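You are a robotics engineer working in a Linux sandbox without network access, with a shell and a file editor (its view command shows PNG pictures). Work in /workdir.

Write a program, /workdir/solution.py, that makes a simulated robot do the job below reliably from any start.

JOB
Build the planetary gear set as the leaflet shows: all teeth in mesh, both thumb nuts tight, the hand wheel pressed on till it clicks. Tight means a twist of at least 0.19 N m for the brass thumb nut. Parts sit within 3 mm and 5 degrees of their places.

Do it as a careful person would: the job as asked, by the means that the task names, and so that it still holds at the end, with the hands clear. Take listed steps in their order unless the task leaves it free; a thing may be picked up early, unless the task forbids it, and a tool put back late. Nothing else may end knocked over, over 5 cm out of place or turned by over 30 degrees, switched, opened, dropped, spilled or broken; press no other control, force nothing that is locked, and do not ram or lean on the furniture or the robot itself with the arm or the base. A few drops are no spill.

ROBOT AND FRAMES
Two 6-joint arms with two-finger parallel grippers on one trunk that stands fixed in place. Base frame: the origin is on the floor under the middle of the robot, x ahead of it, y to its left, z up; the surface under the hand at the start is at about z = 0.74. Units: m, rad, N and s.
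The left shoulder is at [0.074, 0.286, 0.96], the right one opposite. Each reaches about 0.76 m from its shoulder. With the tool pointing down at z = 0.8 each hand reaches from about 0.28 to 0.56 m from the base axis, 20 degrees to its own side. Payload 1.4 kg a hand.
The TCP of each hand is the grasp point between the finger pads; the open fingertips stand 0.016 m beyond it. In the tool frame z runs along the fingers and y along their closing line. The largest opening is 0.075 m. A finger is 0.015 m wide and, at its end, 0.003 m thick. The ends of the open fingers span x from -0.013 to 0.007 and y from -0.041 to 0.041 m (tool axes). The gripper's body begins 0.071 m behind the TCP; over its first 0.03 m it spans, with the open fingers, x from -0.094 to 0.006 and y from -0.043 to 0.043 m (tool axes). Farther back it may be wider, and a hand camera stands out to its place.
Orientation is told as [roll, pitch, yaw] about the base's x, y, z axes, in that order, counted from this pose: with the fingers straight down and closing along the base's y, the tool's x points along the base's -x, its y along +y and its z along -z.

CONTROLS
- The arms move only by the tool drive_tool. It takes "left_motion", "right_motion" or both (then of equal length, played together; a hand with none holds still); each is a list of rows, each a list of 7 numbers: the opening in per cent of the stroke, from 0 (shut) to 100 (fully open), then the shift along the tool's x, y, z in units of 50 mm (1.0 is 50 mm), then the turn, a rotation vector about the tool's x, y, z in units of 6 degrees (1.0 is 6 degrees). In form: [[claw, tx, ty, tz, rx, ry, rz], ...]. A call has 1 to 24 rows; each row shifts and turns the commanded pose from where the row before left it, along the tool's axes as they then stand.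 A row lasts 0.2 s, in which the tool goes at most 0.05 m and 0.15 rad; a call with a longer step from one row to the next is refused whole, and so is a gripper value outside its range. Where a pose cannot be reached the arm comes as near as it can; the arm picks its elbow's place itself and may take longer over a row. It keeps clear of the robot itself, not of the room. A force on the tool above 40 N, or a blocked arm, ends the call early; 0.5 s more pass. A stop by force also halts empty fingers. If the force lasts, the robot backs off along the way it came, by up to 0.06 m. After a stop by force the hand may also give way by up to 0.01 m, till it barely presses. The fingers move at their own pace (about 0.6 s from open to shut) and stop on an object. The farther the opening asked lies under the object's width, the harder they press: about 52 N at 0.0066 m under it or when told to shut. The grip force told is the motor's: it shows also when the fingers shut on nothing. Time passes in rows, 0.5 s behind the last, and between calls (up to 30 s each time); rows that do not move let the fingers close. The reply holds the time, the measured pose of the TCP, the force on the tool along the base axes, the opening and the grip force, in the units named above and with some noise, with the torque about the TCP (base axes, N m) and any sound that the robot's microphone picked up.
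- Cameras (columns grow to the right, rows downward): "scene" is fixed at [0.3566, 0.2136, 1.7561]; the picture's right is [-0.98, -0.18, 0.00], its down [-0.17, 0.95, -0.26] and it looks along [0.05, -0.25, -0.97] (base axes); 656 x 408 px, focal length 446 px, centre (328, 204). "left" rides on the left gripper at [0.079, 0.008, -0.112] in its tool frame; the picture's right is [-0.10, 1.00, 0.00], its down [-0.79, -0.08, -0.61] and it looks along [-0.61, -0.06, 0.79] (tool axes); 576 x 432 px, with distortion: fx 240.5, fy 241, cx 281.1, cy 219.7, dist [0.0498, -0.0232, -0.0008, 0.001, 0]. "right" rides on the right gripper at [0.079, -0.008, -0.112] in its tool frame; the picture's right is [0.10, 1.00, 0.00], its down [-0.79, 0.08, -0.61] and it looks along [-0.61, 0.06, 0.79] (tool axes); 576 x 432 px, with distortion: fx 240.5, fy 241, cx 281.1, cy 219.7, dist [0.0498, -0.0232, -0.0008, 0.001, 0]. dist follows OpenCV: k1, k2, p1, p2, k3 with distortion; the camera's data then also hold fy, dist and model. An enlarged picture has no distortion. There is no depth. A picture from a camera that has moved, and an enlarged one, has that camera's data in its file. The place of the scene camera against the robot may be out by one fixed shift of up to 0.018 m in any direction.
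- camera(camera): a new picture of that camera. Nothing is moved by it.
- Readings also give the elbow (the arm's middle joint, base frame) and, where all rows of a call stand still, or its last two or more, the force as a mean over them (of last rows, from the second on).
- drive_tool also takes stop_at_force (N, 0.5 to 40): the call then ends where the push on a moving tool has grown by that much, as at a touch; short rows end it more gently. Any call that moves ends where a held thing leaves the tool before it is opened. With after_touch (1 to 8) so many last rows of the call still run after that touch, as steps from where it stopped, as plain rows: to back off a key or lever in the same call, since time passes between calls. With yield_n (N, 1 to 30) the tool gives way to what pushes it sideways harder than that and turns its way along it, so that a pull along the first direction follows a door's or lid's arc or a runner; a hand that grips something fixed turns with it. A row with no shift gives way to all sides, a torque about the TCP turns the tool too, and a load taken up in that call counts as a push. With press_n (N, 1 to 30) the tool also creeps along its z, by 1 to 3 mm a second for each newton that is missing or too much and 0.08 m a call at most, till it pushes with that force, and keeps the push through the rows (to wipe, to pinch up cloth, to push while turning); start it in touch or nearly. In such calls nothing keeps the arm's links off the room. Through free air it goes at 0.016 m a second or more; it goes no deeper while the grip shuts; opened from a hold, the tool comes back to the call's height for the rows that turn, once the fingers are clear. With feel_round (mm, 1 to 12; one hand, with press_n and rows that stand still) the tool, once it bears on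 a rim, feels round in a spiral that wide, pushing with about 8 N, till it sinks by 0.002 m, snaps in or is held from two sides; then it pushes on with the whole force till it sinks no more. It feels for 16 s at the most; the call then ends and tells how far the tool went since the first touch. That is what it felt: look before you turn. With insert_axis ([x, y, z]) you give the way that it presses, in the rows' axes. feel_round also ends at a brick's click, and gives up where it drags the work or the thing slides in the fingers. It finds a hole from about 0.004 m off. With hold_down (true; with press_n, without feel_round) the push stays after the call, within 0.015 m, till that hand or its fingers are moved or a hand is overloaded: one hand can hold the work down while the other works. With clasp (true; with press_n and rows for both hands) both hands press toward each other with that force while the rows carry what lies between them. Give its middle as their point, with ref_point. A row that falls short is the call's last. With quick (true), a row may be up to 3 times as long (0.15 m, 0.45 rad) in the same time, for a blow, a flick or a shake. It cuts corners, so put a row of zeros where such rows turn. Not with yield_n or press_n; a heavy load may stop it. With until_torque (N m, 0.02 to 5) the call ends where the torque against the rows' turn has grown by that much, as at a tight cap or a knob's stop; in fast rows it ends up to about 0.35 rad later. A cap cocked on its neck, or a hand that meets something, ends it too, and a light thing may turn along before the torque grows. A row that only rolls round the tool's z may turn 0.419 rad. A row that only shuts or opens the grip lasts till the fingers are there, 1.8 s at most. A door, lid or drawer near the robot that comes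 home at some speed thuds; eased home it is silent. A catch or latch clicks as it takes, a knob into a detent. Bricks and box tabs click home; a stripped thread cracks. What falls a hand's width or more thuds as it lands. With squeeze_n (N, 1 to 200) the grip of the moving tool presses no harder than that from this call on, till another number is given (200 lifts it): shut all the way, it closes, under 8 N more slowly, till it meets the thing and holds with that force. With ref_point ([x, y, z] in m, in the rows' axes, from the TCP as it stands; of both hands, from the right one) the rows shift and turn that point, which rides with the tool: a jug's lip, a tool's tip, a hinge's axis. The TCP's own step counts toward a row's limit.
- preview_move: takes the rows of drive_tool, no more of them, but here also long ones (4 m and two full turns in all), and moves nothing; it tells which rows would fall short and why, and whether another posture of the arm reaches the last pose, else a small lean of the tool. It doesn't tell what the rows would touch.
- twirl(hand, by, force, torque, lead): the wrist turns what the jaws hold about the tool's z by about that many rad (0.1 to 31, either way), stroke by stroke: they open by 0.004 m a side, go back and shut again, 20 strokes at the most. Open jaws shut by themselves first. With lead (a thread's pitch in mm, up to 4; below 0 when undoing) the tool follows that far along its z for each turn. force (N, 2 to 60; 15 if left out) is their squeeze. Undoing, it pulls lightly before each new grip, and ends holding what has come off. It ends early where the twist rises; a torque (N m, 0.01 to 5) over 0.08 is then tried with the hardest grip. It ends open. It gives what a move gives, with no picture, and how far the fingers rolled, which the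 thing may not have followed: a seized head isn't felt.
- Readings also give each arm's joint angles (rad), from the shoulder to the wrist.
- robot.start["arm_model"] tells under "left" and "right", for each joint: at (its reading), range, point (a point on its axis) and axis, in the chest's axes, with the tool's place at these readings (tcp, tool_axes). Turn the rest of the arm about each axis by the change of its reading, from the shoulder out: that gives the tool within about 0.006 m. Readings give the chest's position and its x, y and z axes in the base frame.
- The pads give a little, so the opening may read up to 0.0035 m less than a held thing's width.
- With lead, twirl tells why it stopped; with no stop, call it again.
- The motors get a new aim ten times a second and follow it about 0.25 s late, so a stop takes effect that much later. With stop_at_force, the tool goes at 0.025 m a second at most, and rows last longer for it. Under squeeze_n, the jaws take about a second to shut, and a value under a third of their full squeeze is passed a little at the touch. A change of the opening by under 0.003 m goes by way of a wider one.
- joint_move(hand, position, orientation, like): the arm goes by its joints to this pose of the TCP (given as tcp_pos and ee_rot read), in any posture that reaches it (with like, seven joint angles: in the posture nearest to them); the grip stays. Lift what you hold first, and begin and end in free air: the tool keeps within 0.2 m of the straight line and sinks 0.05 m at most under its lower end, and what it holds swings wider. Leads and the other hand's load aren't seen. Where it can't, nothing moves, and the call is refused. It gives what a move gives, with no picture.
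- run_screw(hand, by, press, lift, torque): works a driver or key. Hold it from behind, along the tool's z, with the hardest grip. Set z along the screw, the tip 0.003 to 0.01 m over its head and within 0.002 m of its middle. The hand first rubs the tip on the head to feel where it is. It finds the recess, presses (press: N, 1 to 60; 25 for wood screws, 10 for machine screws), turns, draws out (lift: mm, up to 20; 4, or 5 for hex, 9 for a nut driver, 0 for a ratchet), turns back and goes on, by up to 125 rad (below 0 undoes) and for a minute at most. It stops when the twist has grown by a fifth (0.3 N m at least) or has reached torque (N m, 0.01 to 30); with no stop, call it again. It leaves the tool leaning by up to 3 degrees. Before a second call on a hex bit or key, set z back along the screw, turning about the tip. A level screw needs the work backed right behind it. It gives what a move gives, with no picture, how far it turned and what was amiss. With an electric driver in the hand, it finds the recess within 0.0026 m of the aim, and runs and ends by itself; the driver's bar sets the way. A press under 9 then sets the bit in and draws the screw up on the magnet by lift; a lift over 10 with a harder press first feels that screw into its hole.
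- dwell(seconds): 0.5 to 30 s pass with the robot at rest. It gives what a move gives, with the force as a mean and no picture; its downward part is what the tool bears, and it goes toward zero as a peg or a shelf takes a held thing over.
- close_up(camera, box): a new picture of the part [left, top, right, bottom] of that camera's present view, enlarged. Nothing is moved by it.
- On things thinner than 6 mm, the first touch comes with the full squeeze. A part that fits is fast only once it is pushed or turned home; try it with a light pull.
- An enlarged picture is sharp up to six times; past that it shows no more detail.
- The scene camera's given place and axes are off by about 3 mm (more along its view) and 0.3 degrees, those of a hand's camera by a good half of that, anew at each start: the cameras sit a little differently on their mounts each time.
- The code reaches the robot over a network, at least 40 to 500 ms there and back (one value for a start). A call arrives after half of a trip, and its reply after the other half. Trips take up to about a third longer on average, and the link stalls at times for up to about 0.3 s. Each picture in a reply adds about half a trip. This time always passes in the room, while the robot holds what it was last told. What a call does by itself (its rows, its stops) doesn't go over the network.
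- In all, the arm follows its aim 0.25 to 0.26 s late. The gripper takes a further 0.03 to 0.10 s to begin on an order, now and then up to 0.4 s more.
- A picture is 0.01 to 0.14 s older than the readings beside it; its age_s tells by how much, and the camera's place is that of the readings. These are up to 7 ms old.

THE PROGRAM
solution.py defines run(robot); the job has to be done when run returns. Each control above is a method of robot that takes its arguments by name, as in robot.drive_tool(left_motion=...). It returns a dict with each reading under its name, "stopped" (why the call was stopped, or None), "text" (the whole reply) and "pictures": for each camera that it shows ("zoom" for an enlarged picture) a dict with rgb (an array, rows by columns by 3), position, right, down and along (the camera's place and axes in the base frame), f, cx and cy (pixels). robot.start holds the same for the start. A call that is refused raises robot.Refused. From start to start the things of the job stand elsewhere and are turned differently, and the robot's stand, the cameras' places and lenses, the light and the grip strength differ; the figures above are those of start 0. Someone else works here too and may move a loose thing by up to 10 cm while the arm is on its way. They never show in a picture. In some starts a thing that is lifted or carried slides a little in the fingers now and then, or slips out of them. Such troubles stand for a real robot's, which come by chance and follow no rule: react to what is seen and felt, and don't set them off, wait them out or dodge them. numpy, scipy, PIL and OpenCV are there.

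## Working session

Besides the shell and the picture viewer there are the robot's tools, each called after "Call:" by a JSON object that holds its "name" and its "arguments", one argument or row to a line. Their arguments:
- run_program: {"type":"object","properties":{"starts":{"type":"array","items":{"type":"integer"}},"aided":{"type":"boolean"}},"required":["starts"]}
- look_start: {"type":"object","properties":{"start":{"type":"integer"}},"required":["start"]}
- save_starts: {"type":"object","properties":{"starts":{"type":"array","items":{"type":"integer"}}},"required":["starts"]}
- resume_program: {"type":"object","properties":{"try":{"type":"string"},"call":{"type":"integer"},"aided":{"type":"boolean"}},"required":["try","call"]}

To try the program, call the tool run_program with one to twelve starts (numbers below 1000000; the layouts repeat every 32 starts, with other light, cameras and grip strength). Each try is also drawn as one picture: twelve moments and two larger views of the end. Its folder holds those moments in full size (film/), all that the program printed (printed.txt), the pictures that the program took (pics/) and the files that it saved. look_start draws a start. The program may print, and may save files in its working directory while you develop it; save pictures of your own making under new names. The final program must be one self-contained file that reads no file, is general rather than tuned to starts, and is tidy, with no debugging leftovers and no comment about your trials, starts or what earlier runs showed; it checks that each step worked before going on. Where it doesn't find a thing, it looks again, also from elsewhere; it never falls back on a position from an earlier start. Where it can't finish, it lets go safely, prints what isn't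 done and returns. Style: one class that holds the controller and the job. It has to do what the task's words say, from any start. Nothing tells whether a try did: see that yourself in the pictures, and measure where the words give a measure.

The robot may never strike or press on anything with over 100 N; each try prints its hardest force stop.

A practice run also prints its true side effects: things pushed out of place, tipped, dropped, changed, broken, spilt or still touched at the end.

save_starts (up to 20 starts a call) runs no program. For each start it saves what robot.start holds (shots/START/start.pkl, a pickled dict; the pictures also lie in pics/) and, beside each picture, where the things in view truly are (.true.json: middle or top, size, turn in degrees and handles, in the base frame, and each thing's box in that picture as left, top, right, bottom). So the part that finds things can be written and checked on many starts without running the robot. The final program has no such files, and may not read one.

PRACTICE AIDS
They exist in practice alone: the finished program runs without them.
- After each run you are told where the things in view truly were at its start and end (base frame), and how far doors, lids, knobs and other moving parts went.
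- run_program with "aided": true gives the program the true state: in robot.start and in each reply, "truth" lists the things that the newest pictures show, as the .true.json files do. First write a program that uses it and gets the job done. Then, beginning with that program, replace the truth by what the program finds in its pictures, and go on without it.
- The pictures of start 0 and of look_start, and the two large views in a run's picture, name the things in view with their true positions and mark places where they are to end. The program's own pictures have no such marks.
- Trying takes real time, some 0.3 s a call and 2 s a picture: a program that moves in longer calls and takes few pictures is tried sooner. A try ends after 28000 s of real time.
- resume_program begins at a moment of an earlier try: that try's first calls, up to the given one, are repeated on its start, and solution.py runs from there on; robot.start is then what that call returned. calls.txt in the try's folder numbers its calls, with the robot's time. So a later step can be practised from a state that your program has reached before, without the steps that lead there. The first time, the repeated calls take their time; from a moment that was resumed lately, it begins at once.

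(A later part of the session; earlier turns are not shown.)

```bash
cd /workdir; sed -n 760,1060p src/c_job.py; cat src/d_dev.py; cat src/cfg.py; cat dev/go.sh
```

```text
        elif self.margin:
            self.margin = 0
        else:
            self.loose = [p for p in self.loose if p is not parts[0]]
            self.doubted.append(parts[0])
            raise RuntimeError(f"the {k.name} cannot be gripped as it lies")

    def sits(self, arm, newest):
        """Looks whether a part sits in its place on the plate, and notes how the gears stand."""
        plate = self.see_plate(arm)
        parts = self.on_plate(plate)
        view = self.hand_view(arm, np.vstack([corners(p.kind.solids, p.pose) for p in parts]), 0.004)
        for part, known in zip(parts, self.fitted):
            others = [Record(kind=PLATE, pose=plate.pose)] + [p for p in parts if p is not part]
            fits = [fit(view, part.kind, raised(part.pose, lift * MM), (0.5, 0.5, 1, 0.5, 0.5, 3), others)
                    for lift in (range(0, 13, 3) if known is newest else [0])]
            seen = max(fits, key=lambda seen: seen.share - 20 * (seen.pose - part.pose)[2, 3])
            offset = inv(part.pose) @ seen.pose
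            if seen.share > 0.6 and seen.count > 60 and part.kind in (SUN, PLANET):
                known.pose = known.pose @ spin(heading(offset))
            if known is newest:
                verdict = seen.shown < 40 or (seen.share > (0.3 if part.kind is SLEEVE else 0.5) and offset[2, 3] < 4 * MM)
        return verdict

    # ------------------------------------------------------------ fastening

    def plan_stroke(self, nut):
        """The arm and the tool's poses, counted from the nut's place, for the best clockwise stroke."""
        place = self.nut_place(nut)
        obstacles = self.obstacles(self.things(Record(kind=NUT, pose=place)))
        options = []
        for (i, arm), tilt in itertools.product(enumerate(self.arms), (0, 15, 30)):
            circle = [grasp(spin(-STEP * n, 6 * MM * UP), tilt * DEG) for n in range(46)] * 2
            costs = [self.effort(arm, place @ G, (place @ G)[2, 3] + HOVER, [NUT_OPENING], obstacles) for G in circle]
            for first in range(46):
                run = list(itertools.takewhile(math.isfinite, costs[first:first + 24]))
                if len(run) > 5:
                    cost = max(run) + tilt / 10 - len(run) + self.failed.count(("stroke", i, tilt)) ** 2
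                    options.append((cost, i, tilt, circle[first:first + len(run)]))
        if not options:
            raise RuntimeError("the thumb nut is out of reach")
        _, i, tilt, arc = min(options, key=lambda o: o[0])
        self.trial = "stroke", i, tilt
        return self.arms[i], arc

    def nut_place(self, nut):
        return pose((self.plate.pose @ nut.pose)[:3, 3])

    def torque(self, arm):
        """The clockwise twist that the hand keeps up."""
        return np.mean([self.call("dwell", seconds=0.5)[arm.name + "_moment"][2] for _ in range(3)])

    def stroke(self, arm, nut, end):
        """Turns the gripped nut clockwise by an angle, slowly once it draws up. Returns whether it is tight."""
        axis, start = self.nut_place(nut), self.where(arm)

        def turned(angle):
            return axis @ spin(-angle, [0, 0, -PITCH * angle / math.tau]) @ inv(axis) @ start

        angle, slow, strained, read, tight = 0, 0, 0, 0, False
        while angle < end - 0.02 and not tight:
            if slow:
                step = 0.12 if read < TIGHT / 2 else 0.05
                angle, strained = min(end, angle + step), strained + step * (read > TIGHT * 0.75)
                self.drive(arm, [turned(angle)], push=3 + 15 * max(read, 0), squeeze_n=FULL_SQUEEZE)
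            elif self.drive(arm, [turned(a) for a in np.arange(end, angle + 0.01, -STEP)[::-1]],
                            push=3, until_torque=0.2)["stopped"]:
                angle = max(angle, wrap(heading(start) - heading(self.where(arm)) - end / 2) + end / 2)
            else:
                angle = end
            read = self.state[arm.name + "_moment"][2]
            slow = 3 if read > 0.12 or not slow else slow - 1
            # A twist that holds level for long is turning the plate, and will rise no more.
            enough = TIGHT - 0.05 * (strained > 0.45)
            tight = read > enough - 0.03 and self.torque(arm) > enough
        nut.pose[2, 3] = max(nut.seat[2, 3], nut.pose[2, 3] - PITCH * angle / math.tau)
        return tight

    def tighten(self, nut):
        """Runs a nut down its post, stroke by stroke, till it is tight or has drawn out of reach."""
        arm, arc = self.plan_stroke(nut)
        span = STEP * (len(arc) - 1)
        arm.opening = STROKE
        self.travel(arm, self.aloft(arm, self.nut_place(nut) @ arc[0]))
        self.see_plate(arm)
        arm.opening = NUT_OPENING
        self.drive(arm, [raised(self.nut_place(nut) @ arc[0], HOVER)], pace=0.01, rest=2)
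        self.come_down(arm, self.nut_place(nut) @ arc[0])
        for _ in range(int(1.4 * NUT.proud / PITCH * math.tau / span) + 1):
            self.see_plate(arm)
            path = [self.nut_place(nut) @ G for G in arc]
            if min(joints_for(arm, T)[2] for T in path) < 0.25:
                return
            self.settle(arm, path[0], slack=1.7)
            # A light grip gives way, so that the plate is not dragged about while the nut runs free.
            free = nut.pose[2, 3] - nut.seat[2, 3] > PITCH * span / math.tau
            self.set_jaws(arm, 0, LIGHT_SQUEEZE if free else FULL_SQUEEZE)
            if abs(self.width(arm) - NUT.handles[0][1]) > 4 * MM:
                raise RuntimeError("the fingers did not close on the thumb nut")
            tight = self.stroke(arm, nut, span)
            self.relax(arm)
            self.set_jaws(arm, NUT_OPENING)
            if tight:
                self.drive(arm, [self.aloft(arm, self.where(arm))], pace=0.012, rest=2)
                counted, nut.pose = nut.pose[2, 3] - nut.seat[2, 3] < 2 * MM, nut.seat.copy()
                nut.home = self.sits(arm, nut) or counted
                return
            self.drive(arm, path[::-1], rest=1)
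        raise RuntimeError("the thumb nut does not tighten")

    def press_home(self, arm, clicks):
        """Presses the gripped hand wheel down till one more click has been heard."""
        for push in (5, 10, 15, 20, 25):
            self.drive(arm, [self.where(arm)], push=push, pace=0.004, rest=1)
            if self.clicks > clicks and push >= 10:
                return
        raise RuntimeError("the hand wheel does not click")

    # ------------------------------------------------------------ bringing things within reach

    def strain(self, T):
        """How far beyond the arms' easy reach a plate at T lies."""
        posts = np.array([[radius(arm, T @ seat) for arm in self.arms] for seat in NUT.seats])
        middle = np.array([radius(arm, T) for arm in self.arms])
        return (8 * np.maximum(posts.min(1) - 0.45, 0).sum() + 1.5 * np.maximum(middle - 0.45, 0).sum()
                + np.maximum(posts - 0.53, 0).sum())

    def sweep(self, goal):
        """The plate at steps along its straight way to the goal."""
        T = self.plate.pose
        return [Record(kind=PLATE, pose=pose(p, T[:3, :3])) for p in np.linspace(T[:3, 3], goal[:3, 3], 7)]

    def in_the_way(self, goal, margin):
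        ways = np.array([inv(step.pose) for step in self.sweep(goal)[1:]])
        found = []
        for part in self.loose:
            P = corners(part.kind.solids[:1], part.pose)[::2]
            P = np.einsum("nij,kj->nki", ways[:, :3, :3], P) + ways[:, None, :3, 3]
            if inside(PLATE.solids[0], P * [1, 1, 0], margin).any():
                found.append(part)
        return found

    def work_place(self):
        """The best place for the plate: in easy reach, well on the table, and with little in the way."""
        T = self.plate.pose
        best = self.strain(T) - 0.03, T
        for x, y in itertools.product(np.arange(0.3, 0.52, 0.01), np.arange(-0.2, 0.2, 0.01)):
            goal = pose([x, y, TABLE], T[:3, :3])
            cost = self.strain(goal) + 0.3 * gap(goal, T)
            if cost < best[0] and lookup(self.room, corners(PLATE.solids[:1], goal)).min() > 0.012:
                cost += 0.04 * len(self.in_the_way(goal, 0.02))
                best = min(best, (cost, goal), key=lambda b: b[0])
        return best[1]

    def bring_plate(self):
        """One step toward having the plate within easy reach. Returns whether it is there."""
        goal = self.work_place()
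        distance = gap(goal, self.plate.pose)
        if distance < 0.018:
            return True
        blockers = self.in_the_way(goal, 0.012)
        if blockers:
            self.set_aside(min(blockers, key=lambda p: p.kind.radius), self.sweep(goal))
        else:
            self.drag(self.plate, PLATE, (goal - self.plate.pose)[:3, 3] * min(1, 0.11 / distance))
        return False

    def hook_bridge(self, bridge):
        """Draws a bridge that cannot be gripped to the nearest place where it can."""
        others = self.things(bridge)
        obstacles = self.obstacles(others)
        space = np.minimum(distances(footprints(others)), self.room)
        outline = corners(BRIDGE.solids, bridge.pose)
        hooks = self.holds(HOOK, [bridge.pose], obstacles, turned=False)
        options = []
        for length, angle in itertools.product(np.arange(0.03, 0.22, 0.02), np.arange(0, 360, 15) * DEG):
            shift = np.r_[polar(length, angle)[0], 0]
            clearances = [lookup(space, outline + shift * t).min() for t in np.linspace(0, 1, 12)]
            if min(clearances) >= min(clearances[0], 0.005) and clearances[-1] > 0.012:
                goal = pose(shift) @ bridge.pose
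                grips = self.holds(BRIDGE, [goal], obstacles)
                if grips and self.holds(HOOK, [goal], obstacles, keys=hooks, turned=False):
                    options.append((30 * length + min(cost for cost, _ in grips.values()), shift))
        if not options:
            self.margin = 0
            raise RuntimeError("the bridge cannot be drawn within reach")
        self.drag(bridge, HOOK, min(options, key=lambda o: o[0])[1])

    def drag(self, thing, k, shift):
        """Slides the plate by one of its pins, or the bridge by its hole."""
        def look():
            return self.see_plate(arm) if k is PLATE else self.see_part(arm, thing, 0.025)

        for _ in range(2):
            ends = [thing, Record(kind=k, pose=pose(shift) @ thing.pose)]
            plan = self.pair(k, *(self.holds(k, [p.pose], self.obstacles(self.things(thing) + [p] * (k is PLATE)),
                                             turned=False) for p in ends))
            if plan is None:
                raise RuntimeError(f"the {k.name} cannot be got hold of")
            arm = plan.arm
            self.approach(k, plan, thing.pose @ plan.grasp)
            look()
            T = thing.pose @ plan.grasp
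            if gap(T, self.where(arm)) < 0.015:
                break
        opening = arm.opening = opening_for(plan.width) if k is PLATE else 0
        self.drive(arm, [self.aloft(arm, T)], rest=2)
        self.drive(arm, [raised(T, HOVER)], pace=0.02, rest=1)
        look()
        T = thing.pose @ plan.grasp
        self.come_down(arm, T)
        self.set_jaws(arm, 0)
        if abs(self.width(arm) - plan.width) > 3 * MM:
            raise RuntimeError(f"the fingers did not get hold of the {k.name}")
        start = self.where(arm)
        self.drive(arm, [pose(shift * t) @ T for t in np.linspace(0, 1, 6)], pace=0.008)
        self.drive(arm, [pose(shift) @ T], np.clip(self.lead(arm) * [1, 1, 0], -0.015, 0.015), pace=0.008)
        self.relax(arm)
        thing.pose = pose((self.where(arm) - start)[:3, 3] * [1, 1, 0]) @ thing.pose
        self.set_jaws(arm, opening)
        self.drive(arm, [self.aloft(arm, self.where(arm))], pace=0.015, rest=2)
        look()

    # ------------------------------------------------------------ the whole

    def step(self):
        """Does the next thing that is to be done. Returns whether the gear set is finished."""
        if not self.calibrated:
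            self.calibrate()
            return False
        for arm in self.arms:
            if arm.load:
                self.unload(arm)
        self.survey()
        slack = [p for p in self.fitted if not p.home]
        wanted = [k for k in LEAFLET_ORDER if self.open_seats(k)]
        self.fallen = [f for f in self.fallen if f.tries < 5]
        if self.fallen:
            self.retrieve(self.fallen[-1])
        elif slack:
            self.tighten(slack[0])
        elif not wanted:
            return True
        elif self.fitted or self.bring_plate():
            self.fit_part(wanted[0])
        return False

    def recover(self):
        """Gets the hands clear of the work after a step has failed."""
        for arm in self.arms:
            if not arm.parked:
                self.relax(arm)
                if arm.load is None:
                    self.set_jaws(arm, min(STROKE, self.width(arm) + 0.01))
                self.drive(arm, [self.aloft(arm, self.where(arm))], pace=0.01)

    def attempt(self, step):
        """Runs a step, after clearing up what the one before has left. Returns its result, or None if it fails."""
        self.trial = None
        try:
            if self.upset:
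                self.upset = False
                self.recover()
            return step()
        except (RuntimeError, self.robot.Refused) as trouble:
            print(f"A step has failed: {trouble}.")
            self.failed.append(self.trial)
            self.troubles += 1
            self.upset = True
            return None

    def let_go(self):
        """Puts down what the hands hold and takes them out of the way."""
        for arm in self.arms:
            if arm.load:
                self.unload(arm)
        self.park(*self.arms)
        return True

    def build(self):
        for _ in range(90):
            if self.attempt(self.step):
                print("The gear set is built.")
                return
            if self.troubles > 24:
                break
        for _ in range(3):
            if self.attempt(self.let_go):
                break
        undone = [f"{len(self.open_seats(k))} x {k.name} to be fitted" for k in LEAFLET_ORDER if self.open_seats(k)]
        undone += [f"a {p.kind.name} to be tightened" for p in self.fitted if not p.home]
        print("Not done:", ", ".join(undone or ["the last check"]))


def run(robot):
    GearSetBuilder(robot).build()

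# ======================================================================== DEV
import json as _json, pickle as _pk, sys as _sys, os as _os, time as _time, traceback as _tb, glob as _glob
np.set_printoptions(precision=1, suppress=True, linewidth=200)
_KINDS = [PLATE] + LEAFLET_ORDER + [HOOK]
class _P(_pk.Pickler):
    def persistent_id(s, o):
        for i, k in enumerate(_KINDS):
            if o is k or (isinstance(o, Record) and getattr(o, 'name', 0) == 'plate' and i == 0): return i
class _U(_pk.Unpickler):
    def persistent_load(s, i): return _KINDS[i]
def _mm(T): return f"({T[0,3]*1e3:.1f} {T[1,3]*1e3:.1f} {T[2,3]*1e3:.1f} yaw {heading(T)/DEG:.1f} lean {lean(T)/DEG:.1f})"
_DEV = Record(truth=None, n=0, views=[], times={}, last=[])
_find, _fit, _make_view = find, fit, make_view
def make_view(picture, T, cast):
    v = _make_view(picture, T, cast); v.n = _DEV.n; v.cast = cast; v.pic = {k: x for k, x in picture.items() if k != 'rgb'}; return v
def _logview(tag, view, args):
    _os.makedirs('v', exist_ok=True)
    with open(f'v/{view.n:03d}_{len(_DEV.views)}.pkl', 'wb') as f:
        _P(f).dump(dict(tag=tag, n=view.n, pic=view.pic, pose=view.pose, cast=view.cast, clear=np.packbits(view.clear > 0.5), shape=view.clear.shape, args=args))
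    _DEV.views.append(0)
_find_fallen = find_fallen
def find_fallen(view, part, reach, others, axis):
    _DEV.quiet = True
    try: r = _find_fallen(view, part, reach, others, axis)
    finally: _DEV.quiet = False
    _logview('fallen', view, (Record(**vars(part)), None, reach, axis, others, r))
    print(f"   [{view.n}] FALLEN {part.kind.name} {r.share:.2f}/{r.count} at {_mm(r.pose)} low {corners(r.kind.solids, r.pose)[:,2].min()*1e3:.1f}{_true(r)}")
    return r
def find(view, thing, sigma, reach, others=()):
    r = _find(view, thing, sigma, reach, others); angles = None
    if getattr(_DEV, 'quiet', 0): return r
    _logview('find', view, (thing, sigma, reach, angles, others, r))
    D = inv(thing.pose) @ r.pose
    print(f"   [{view.n}] {thing.kind.name} {r.share:.2f}/{r.count} d {(r.pose-thing.pose)[:3,3]*1e3} r {rotvec(D)/DEG} at {_mm(r.pose)}{_true(r)}")
    return r
def fit(view, k, guess, sigma, *a, **kw):
    r = _fit(view, k, guess, sigma, *a, **kw)
    if sigma[0] == 0.5: _DEV.last = (_DEV.last + [f"{r.share:.2f}/{r.shown}"])[-5:]
    return r
def _true(r):
    try:
        c = apply(r.pose, [0, 0, r.kind.height / 2]); L = _DEV.truth if isinstance(_DEV.truth, list) else _DEV.truth['things']
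        t = min((t for t in L if r.kind.name in t['name']), key=lambda t: np.linalg.norm(c - t['centre']))
        return f" TRUE {(t['centre'] - c) * 1e3} tilt {t['tilt']}"
    except Exception: return ''
class Dev(GearSetBuilder):
    def call(self, tool, **a):
        _DEV.n += 1
        t0, c0 = _time.time(), self.state.get('clock', 0)
        r = GearSetBuilder.call(self, tool, **a)
        e = _DEV.times.setdefault(tool, [0, 0, 0]); e[0] += 1; e[1] += _time.time() - t0; e[2] += self.state.get('clock', 0) - c0
        t = r.get('text', '')
        if r.get('truth') and r.get('pictures'):
            _DEV.truth = r['truth']
            with open('truth.txt', 'a') as f: print(_json.dumps([_DEV.n, r.get('clock'), r['truth']]), file=f)
        if r.get('stopped') or any(w in t.lower() for w in ('sound', 'hear', 'click', 'thud', 'crack', 'short')): print(f"   [{_DEV.n}] !! {r.get('stopped')} | {[l for l in t.splitlines() if not l.startswith(('left_', 'right_', 'clock', 'chest'))]}")
        return r
    def save(self):
        with open(f'state_{_DEV.n:04d}.pkl', 'wb') as f:
            d = {k: v for k, v in self.__dict__.items() if k != 'robot' and not callable(v)}
            d['state'] = {k: v for k, v in d['state'].items() if k != 'pictures'}
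            d['room'] = None if self.room is None else self.room.astype(np.float16)
            _P(f).dump(d)
    @classmethod
    def load(cls, robot, path):
        self = cls.__new__(cls); self.__dict__.update(_U(open(path, 'rb')).load()); self.robot = robot
        if self.room is not None: self.room = self.room.astype(np.float32)
        for a in self.arms: a.adrift = getattr(a, 'adrift', False)
        self.__dict__.setdefault('margin', MARGIN); self.__dict__.setdefault('calibrated', True)
        for f in self.fallen: f.__dict__.setdefault('tries', 0)
        for k, v in GearSetBuilder(robot).__dict__.items() if 'scene' in robot.start.get('pictures', {}) and 'left' in robot.start['pictures'] else (): self.__dict__.setdefault(k, v)
        _DEV.n = int(path[-8:-4]); return self
def _trace(name, show=lambda s, r, *a, **k: ''):
    f = getattr(GearSetBuilder, name)
    def g(self, *a, **k):
        t0 = _time.process_time(); n0 = _DEV.n
        r = f(self, *a, **k)
        print(f"[{n0}-{_DEV.n}] {name} {show(self, r, *a, **k)} cpu {_time.process_time()-t0:.1f}", flush=True); return r
    setattr(Dev, name, g)
_trace('survey', lambda s, r: _mm(s.plate.pose) + ' ' + ' '.join(f"{p.kind.name[:2]}({p.pose[0,3]*1e3:.0f},{p.pose[1,3]*1e3:.0f}|{p.score:.2f})" for p in s.loose))
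_trace('calibrate_arm', lambda s, r, a: f"{a.name} base {a.errors[:3]*1e3} {a.errors[3:6]/DEG} q {a.errors[6:12]/DEG} sag {a.errors[12:15]/DEG} cam {a.errors[15:18]*1e3} {a.errors[18:]/DEG}")
_trace('pick', lambda s, r, p, t: f"{p.kind.name} {r.arm.name} tilt {180-lean(r.grasp)/DEG:.0f} cost {r.cost:.1f} w {s.width(r.arm)*1e3:.1f}")
_trace('settle', lambda s, r, a, T, **k: f"err {(s.where(a)-T)[:3,3]*1e3} {turn_between(s.where(a),T)/DEG:.1f} lead {s.lead(a)*1e3}")
_trace('lower', lambda s, r, a, T, *x, **k: f"{r} err {(s.where(a)-T)[:3,3]*1e3} {turn_between(s.where(a),T)/DEG:.1f} lead {s.lead(a)*1e3} F {s.state[a.name+'_contact_force']}")
_trace('plan_stroke', lambda s, r, n: f"{s.trial} n {len(r[1])} r {radius(r[0], s.nut_place(n))*1e3:.0f}")
_trace('sits', lambda s, r, a, n: f"{n.kind.name} {r} {_DEV.last}")
_trace('stroke', lambda s, r, a, n, k, **_: f"{r} z {(s.where(a)-s.plate.pose@n.seat)[2,3]*1e3:.1f} est {(n.pose-n.seat)[2,3]*1e3:.1f} M {s.state[a.name+'_moment']} F {s.state[a.name+'_contact_force']}")
_trace('descend', lambda s, r, a, T, h: f"err {(s.where(a)-raised(T,h[-1]*MM))[:3,3]*1e3} {turn_between(s.where(a),T)/DEG:.1f} lead {s.lead(a)*1e3}")
_trace('insert', lambda s, r, a, seat: f"{a.load.kind.name} {s.trial} elbow {joints_for(a,s.where(a))[2]:.2f} t {s.state['clock']}")
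_trace('press_home', lambda s, r, a, c: f"F {s.state[a.name+'_contact_force']} w {s.width(a)*1e3:.1f}")
_trace('take', lambda s, r, p, plan: f"{p.kind.name} lean {lean(p.pose)/DEG:.0f} {plan.key} cost {plan.cost:.1f} w {s.width(plan.arm)*1e3:.1f}")
_trace('put_down', lambda s, r, a, place: f"{_mm(place)} tool {to_cylinder(a, s.where(a))[3:]/DEG} r {radius(a, place)*1e3:.0f}")
_trace('work_place', lambda s, r: _mm(r) + f" strain {s.strain(r):.2f}")
_trace('free_spot', lambda s, r, p, *a, **k: p.kind.name + ' ' + _mm(next(iter(r.values()))[1]))
_trace('drag', lambda s, r, t, k, d: f"{k.name} {d*1e3} {_mm(t.pose)}")
def run(robot):
    out, _sys.stdout = _sys.stdout, open('log.txt', 'w', buffering=1)
    cfg = {}
    exec(open('/workdir/src/cfg.py').read(), globals(), cfg)
    d = Dev.load(robot, cfg['STATE']) if cfg.get('STATE') else Dev(robot)
    t0 = _time.time()
    try: cfg['main'](d)
    except Exception: _tb.print_exc(file=_sys.stdout); print('CRASH', file=out); d.save()
    finally: _sys.stdout = out; print('fitted', len(d.fitted), 'troubles', d.troubles, 'MB', __import__('resource').getrusage(0).ru_maxrss // 1024, 'TIMES', {k: np.round(v).tolist() for k, v in _DEV.times.items()}, 'cpu', round(_time.process_time()), 'wall', round(_time.time() - t0), _time.strftime('%H:%M:%S', _time.gmtime(t0)))
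STATE=None; END=1797989038
def main(d,END=END):
    d.troubles=0
    rng=np.random.default_rng(int(abs(d.arms[0].mount[0,3])*1e7+d.state["clock"]*10+abs(d.state["right_tcp_pos"][1])*1e6))
    plan={9,10,int(rng.choice([0,1,2,3,4,5,6,7,8,11]))}; print('DROPS AT',plan)
    align,call=d.align,d.call
    def dropping(arm,seat):
        if len(d.fitted) in plan:
            plan.discard(len(d.fitted))
            def opening(tool,**a):
                key=arm.name+'_motion'
                if tool=='drive_tool' and key in a and len(a[key])>4:
                    r=min(len(a[key])-3,int(rng.integers(4,10))); d.call=call
                    a[key]=[row if i<r else [min(100,100*(arm.load.width+0.012)/STROKE)]+row[1:] for i,row in enumerate(a[key][:r+3])]
                    call(tool,**a); arm.command=d.reading(arm.name); arm.adrift=True; arm.opening=min(STROKE,arm.load.width+0.012)
                    print('DROP',arm.load.kind.name,'row',r,_mm(d.held(arm)[0].pose),'from plate %.0f'%(1e3*gap(d.held(arm)[0].pose,d.plate.pose)))
                    d.lose_load(arm)
                return call(tool,**a)
            d.call=opening
        try: return align(arm,seat)
        finally: d.call=call
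    d.align=dropping
    for i in range(90):
        d.save(); print('STATE',_DEV.n,'t',d.state['clock'],_time.strftime('%H:%M:%S'))
        if _time.time()>END: print('OUT OF TIME'); break
        try:
            if d.attempt(d.step): print('FINISHED'); break
        except Exception:
            _tb.print_exc(file=_sys.stdout); d.troubles+=3; d.upset=True
        if d.troubles>=16: break
    d.save(); print('STATE',_DEV.n,'t',d.state['clock'])
#!/bin/sh
# go.sh RUN:START CALL STEPS MAXTROUBLES MINUTES
if [ "$1" = 0 ]; then S=None; else S="'/workdir/runs/$(printf %03d ${1%%:*})_start${1##*:}/state_$(printf %04d $2).pkl'"; fi
cat > /workdir/src/cfg.py <<EOT
STATE=$S
def main(d):
    d.troubles=0
    for i in range($3):
        d.save(); print('STATE',_DEV.n,'t',d.state['clock'],_time.strftime('%H:%M:%S'))
        if _time.time()>$(( $(date +%s) + 60*${5:-70} )): print('OUT OF TIME'); break
        try:
            if d.attempt(d.step): print('FINISHED'); break
        except Exception:
            _tb.print_exc(file=_sys.stdout); d.troubles+=3
        if d.troubles>=${4:-4}: break
    d.save(); print('STATE',_DEV.n,'t',d.state['clock'])
EOT
sh /workdir/src/mk.sh
```

```bash
cd /workdir; cp -r src dev/src_r32; for f in src/a_base.py src/b_vision.py src/c_job.py; do awk -v f=$f 'length>120{print f":"NR": "length": "$0}' $f; done; cat dev/sub.py; python3 -m pyflakes src/final.py 2>&1 | head
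```

```text
src/a_base.py:166: 121:         levers = np.array([forward(arm.base, q - e)[2, 3] - forward(arm.base, q)[2, 3] for e in np.eye(6) * 1e-4]) / 1e-4
src/a_base.py:326: 124: def kind(name, solids, colour, period, handles, seats=(), entry=0, outline=None, proud=0, rests=(0,), steady=20, belt=None):
src/a_base.py:364: 121:                           prism(60, 0, 11.9, "h", hole=toothed(36, [(51.6, 4.06), (54, 3.5), (57.2, 3.1)]), weight=0.5)],
src/a_base.py:377: 121: WHEEL = kind("hand wheel", [prism(fluted(14, 21.1, 1.8), 0, 16, "tb"), prism(5.3, 0, 1, "b", weight=2)], "red", 360 / 14,
src/a_base.py:425: 125:     tip = np.array([np.interp(tilt / DEG, [-30, 0, 45, 50, 55], [-8, -7, 0.5, 1, -3]), 0, 12 * math.sin(max(0, -tilt))]) * MM
src/b_vision.py:220: 135:     below = lookup(heights(others, TABLE), apply(upright, np.c_[polar(k.radius * np.linspace(0, 1, 60), np.arange(60)), np.zeros(60)]))
src/b_vision.py:223: 127:     tips = [(0, 0)] + [(math.pi, 0)] * (180 in k.rests) + [tip for a in leans for tip in polar(a, np.arange(16) * math.pi / 8)]
src/c_job.py:107: 121:         points = [finger_points(STROKE), arm.body] + ([corners(arm.load.kind.solids, arm.load.pose)] if arm.load else [])
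src/c_job.py:206: 126:             sections = [[(x, side * (self.width(arm) / MM / 2 + y), z) for x in (x0 - 2, x1 + 1.5) for y in (-1.2, thick + 2)]
src/c_job.py:230: 124:             seen = find(view, expected, (0.4 * reach, 0.4 * reach, 2, 0.3, 0.3, 4), reach * MM, self.loose + self.held(arm))
src/c_job.py:285: 125:         free = table & (cv2.morphologyEx(mat, cv2.MORPH_CLOSE, disc(0.006)) | (distances(footprints(self.things())) < 0.035))
src/c_job.py:319: 123:             if score > 0.2 and self.missing(f.kind) > 0 and not taken and min(radius(a, f.pose) for a in self.arms) < 0.78:
src/c_job.py:460: 121:             dislike = max(tilt / 10, -tilt / 5) + 40 * abs(handle[0, 3]) + self.failed.count((k.name, key[0], tilt)) ** 2
src/c_job.py:474: 125:         return Record(key=key, arm=self.arms[key[0]], grasp=grasp(handle, key[2] * DEG), width=width, source=sources[key][1],
src/c_job.py:479: 122:         return self.obstacles(self.things(part), corners(part.kind.solids, part.pose)[:, 2].min() - 2.5 * MM, self.margin)
src/c_job.py:545: 124:             second = first if onward is None else first and self.pair(k, self.holds(k, [T], obstacles, keys=onward), onward)
src/c_job.py:652: 121:             for bearing, r, yaw in itertools.product(range(-72, 40, 6), np.arange(0.26, 0.65, 0.03), range(-90, 91, 45)):
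src/c_job.py:656: 137:                     options.append((cost + outlook(k, grip, tilt) - 120 * min(room, 0.06) + 8 * gap(T, self.where(arm)), tilt, T @ grip))
src/c_job.py:732: 122:         plans = [(plan.cost, i) for i, p in enumerate(parts) if (plan := self.pair(k, self.sources(p, targets), targets))]
src/c_job.py:781: 123:                 verdict = seen.shown < 40 or (seen.share > (0.3 if part.kind is SLEEVE else 0.5) and offset[2, 3] < 4 * MM)
def sub(f,a,b,n=1):
    s=open(f).read(); assert s.count(a)>=1,(f,a); assert n!=1 or s.count(a)==1,('many',f,a); open(f,'w').write(s.replace(a,b))
A,B,C,D=['/workdir/src/%s.py'%n for n in('a_base','b_vision','c_job','d_dev')]
python3.13: No module named pyflakes
```

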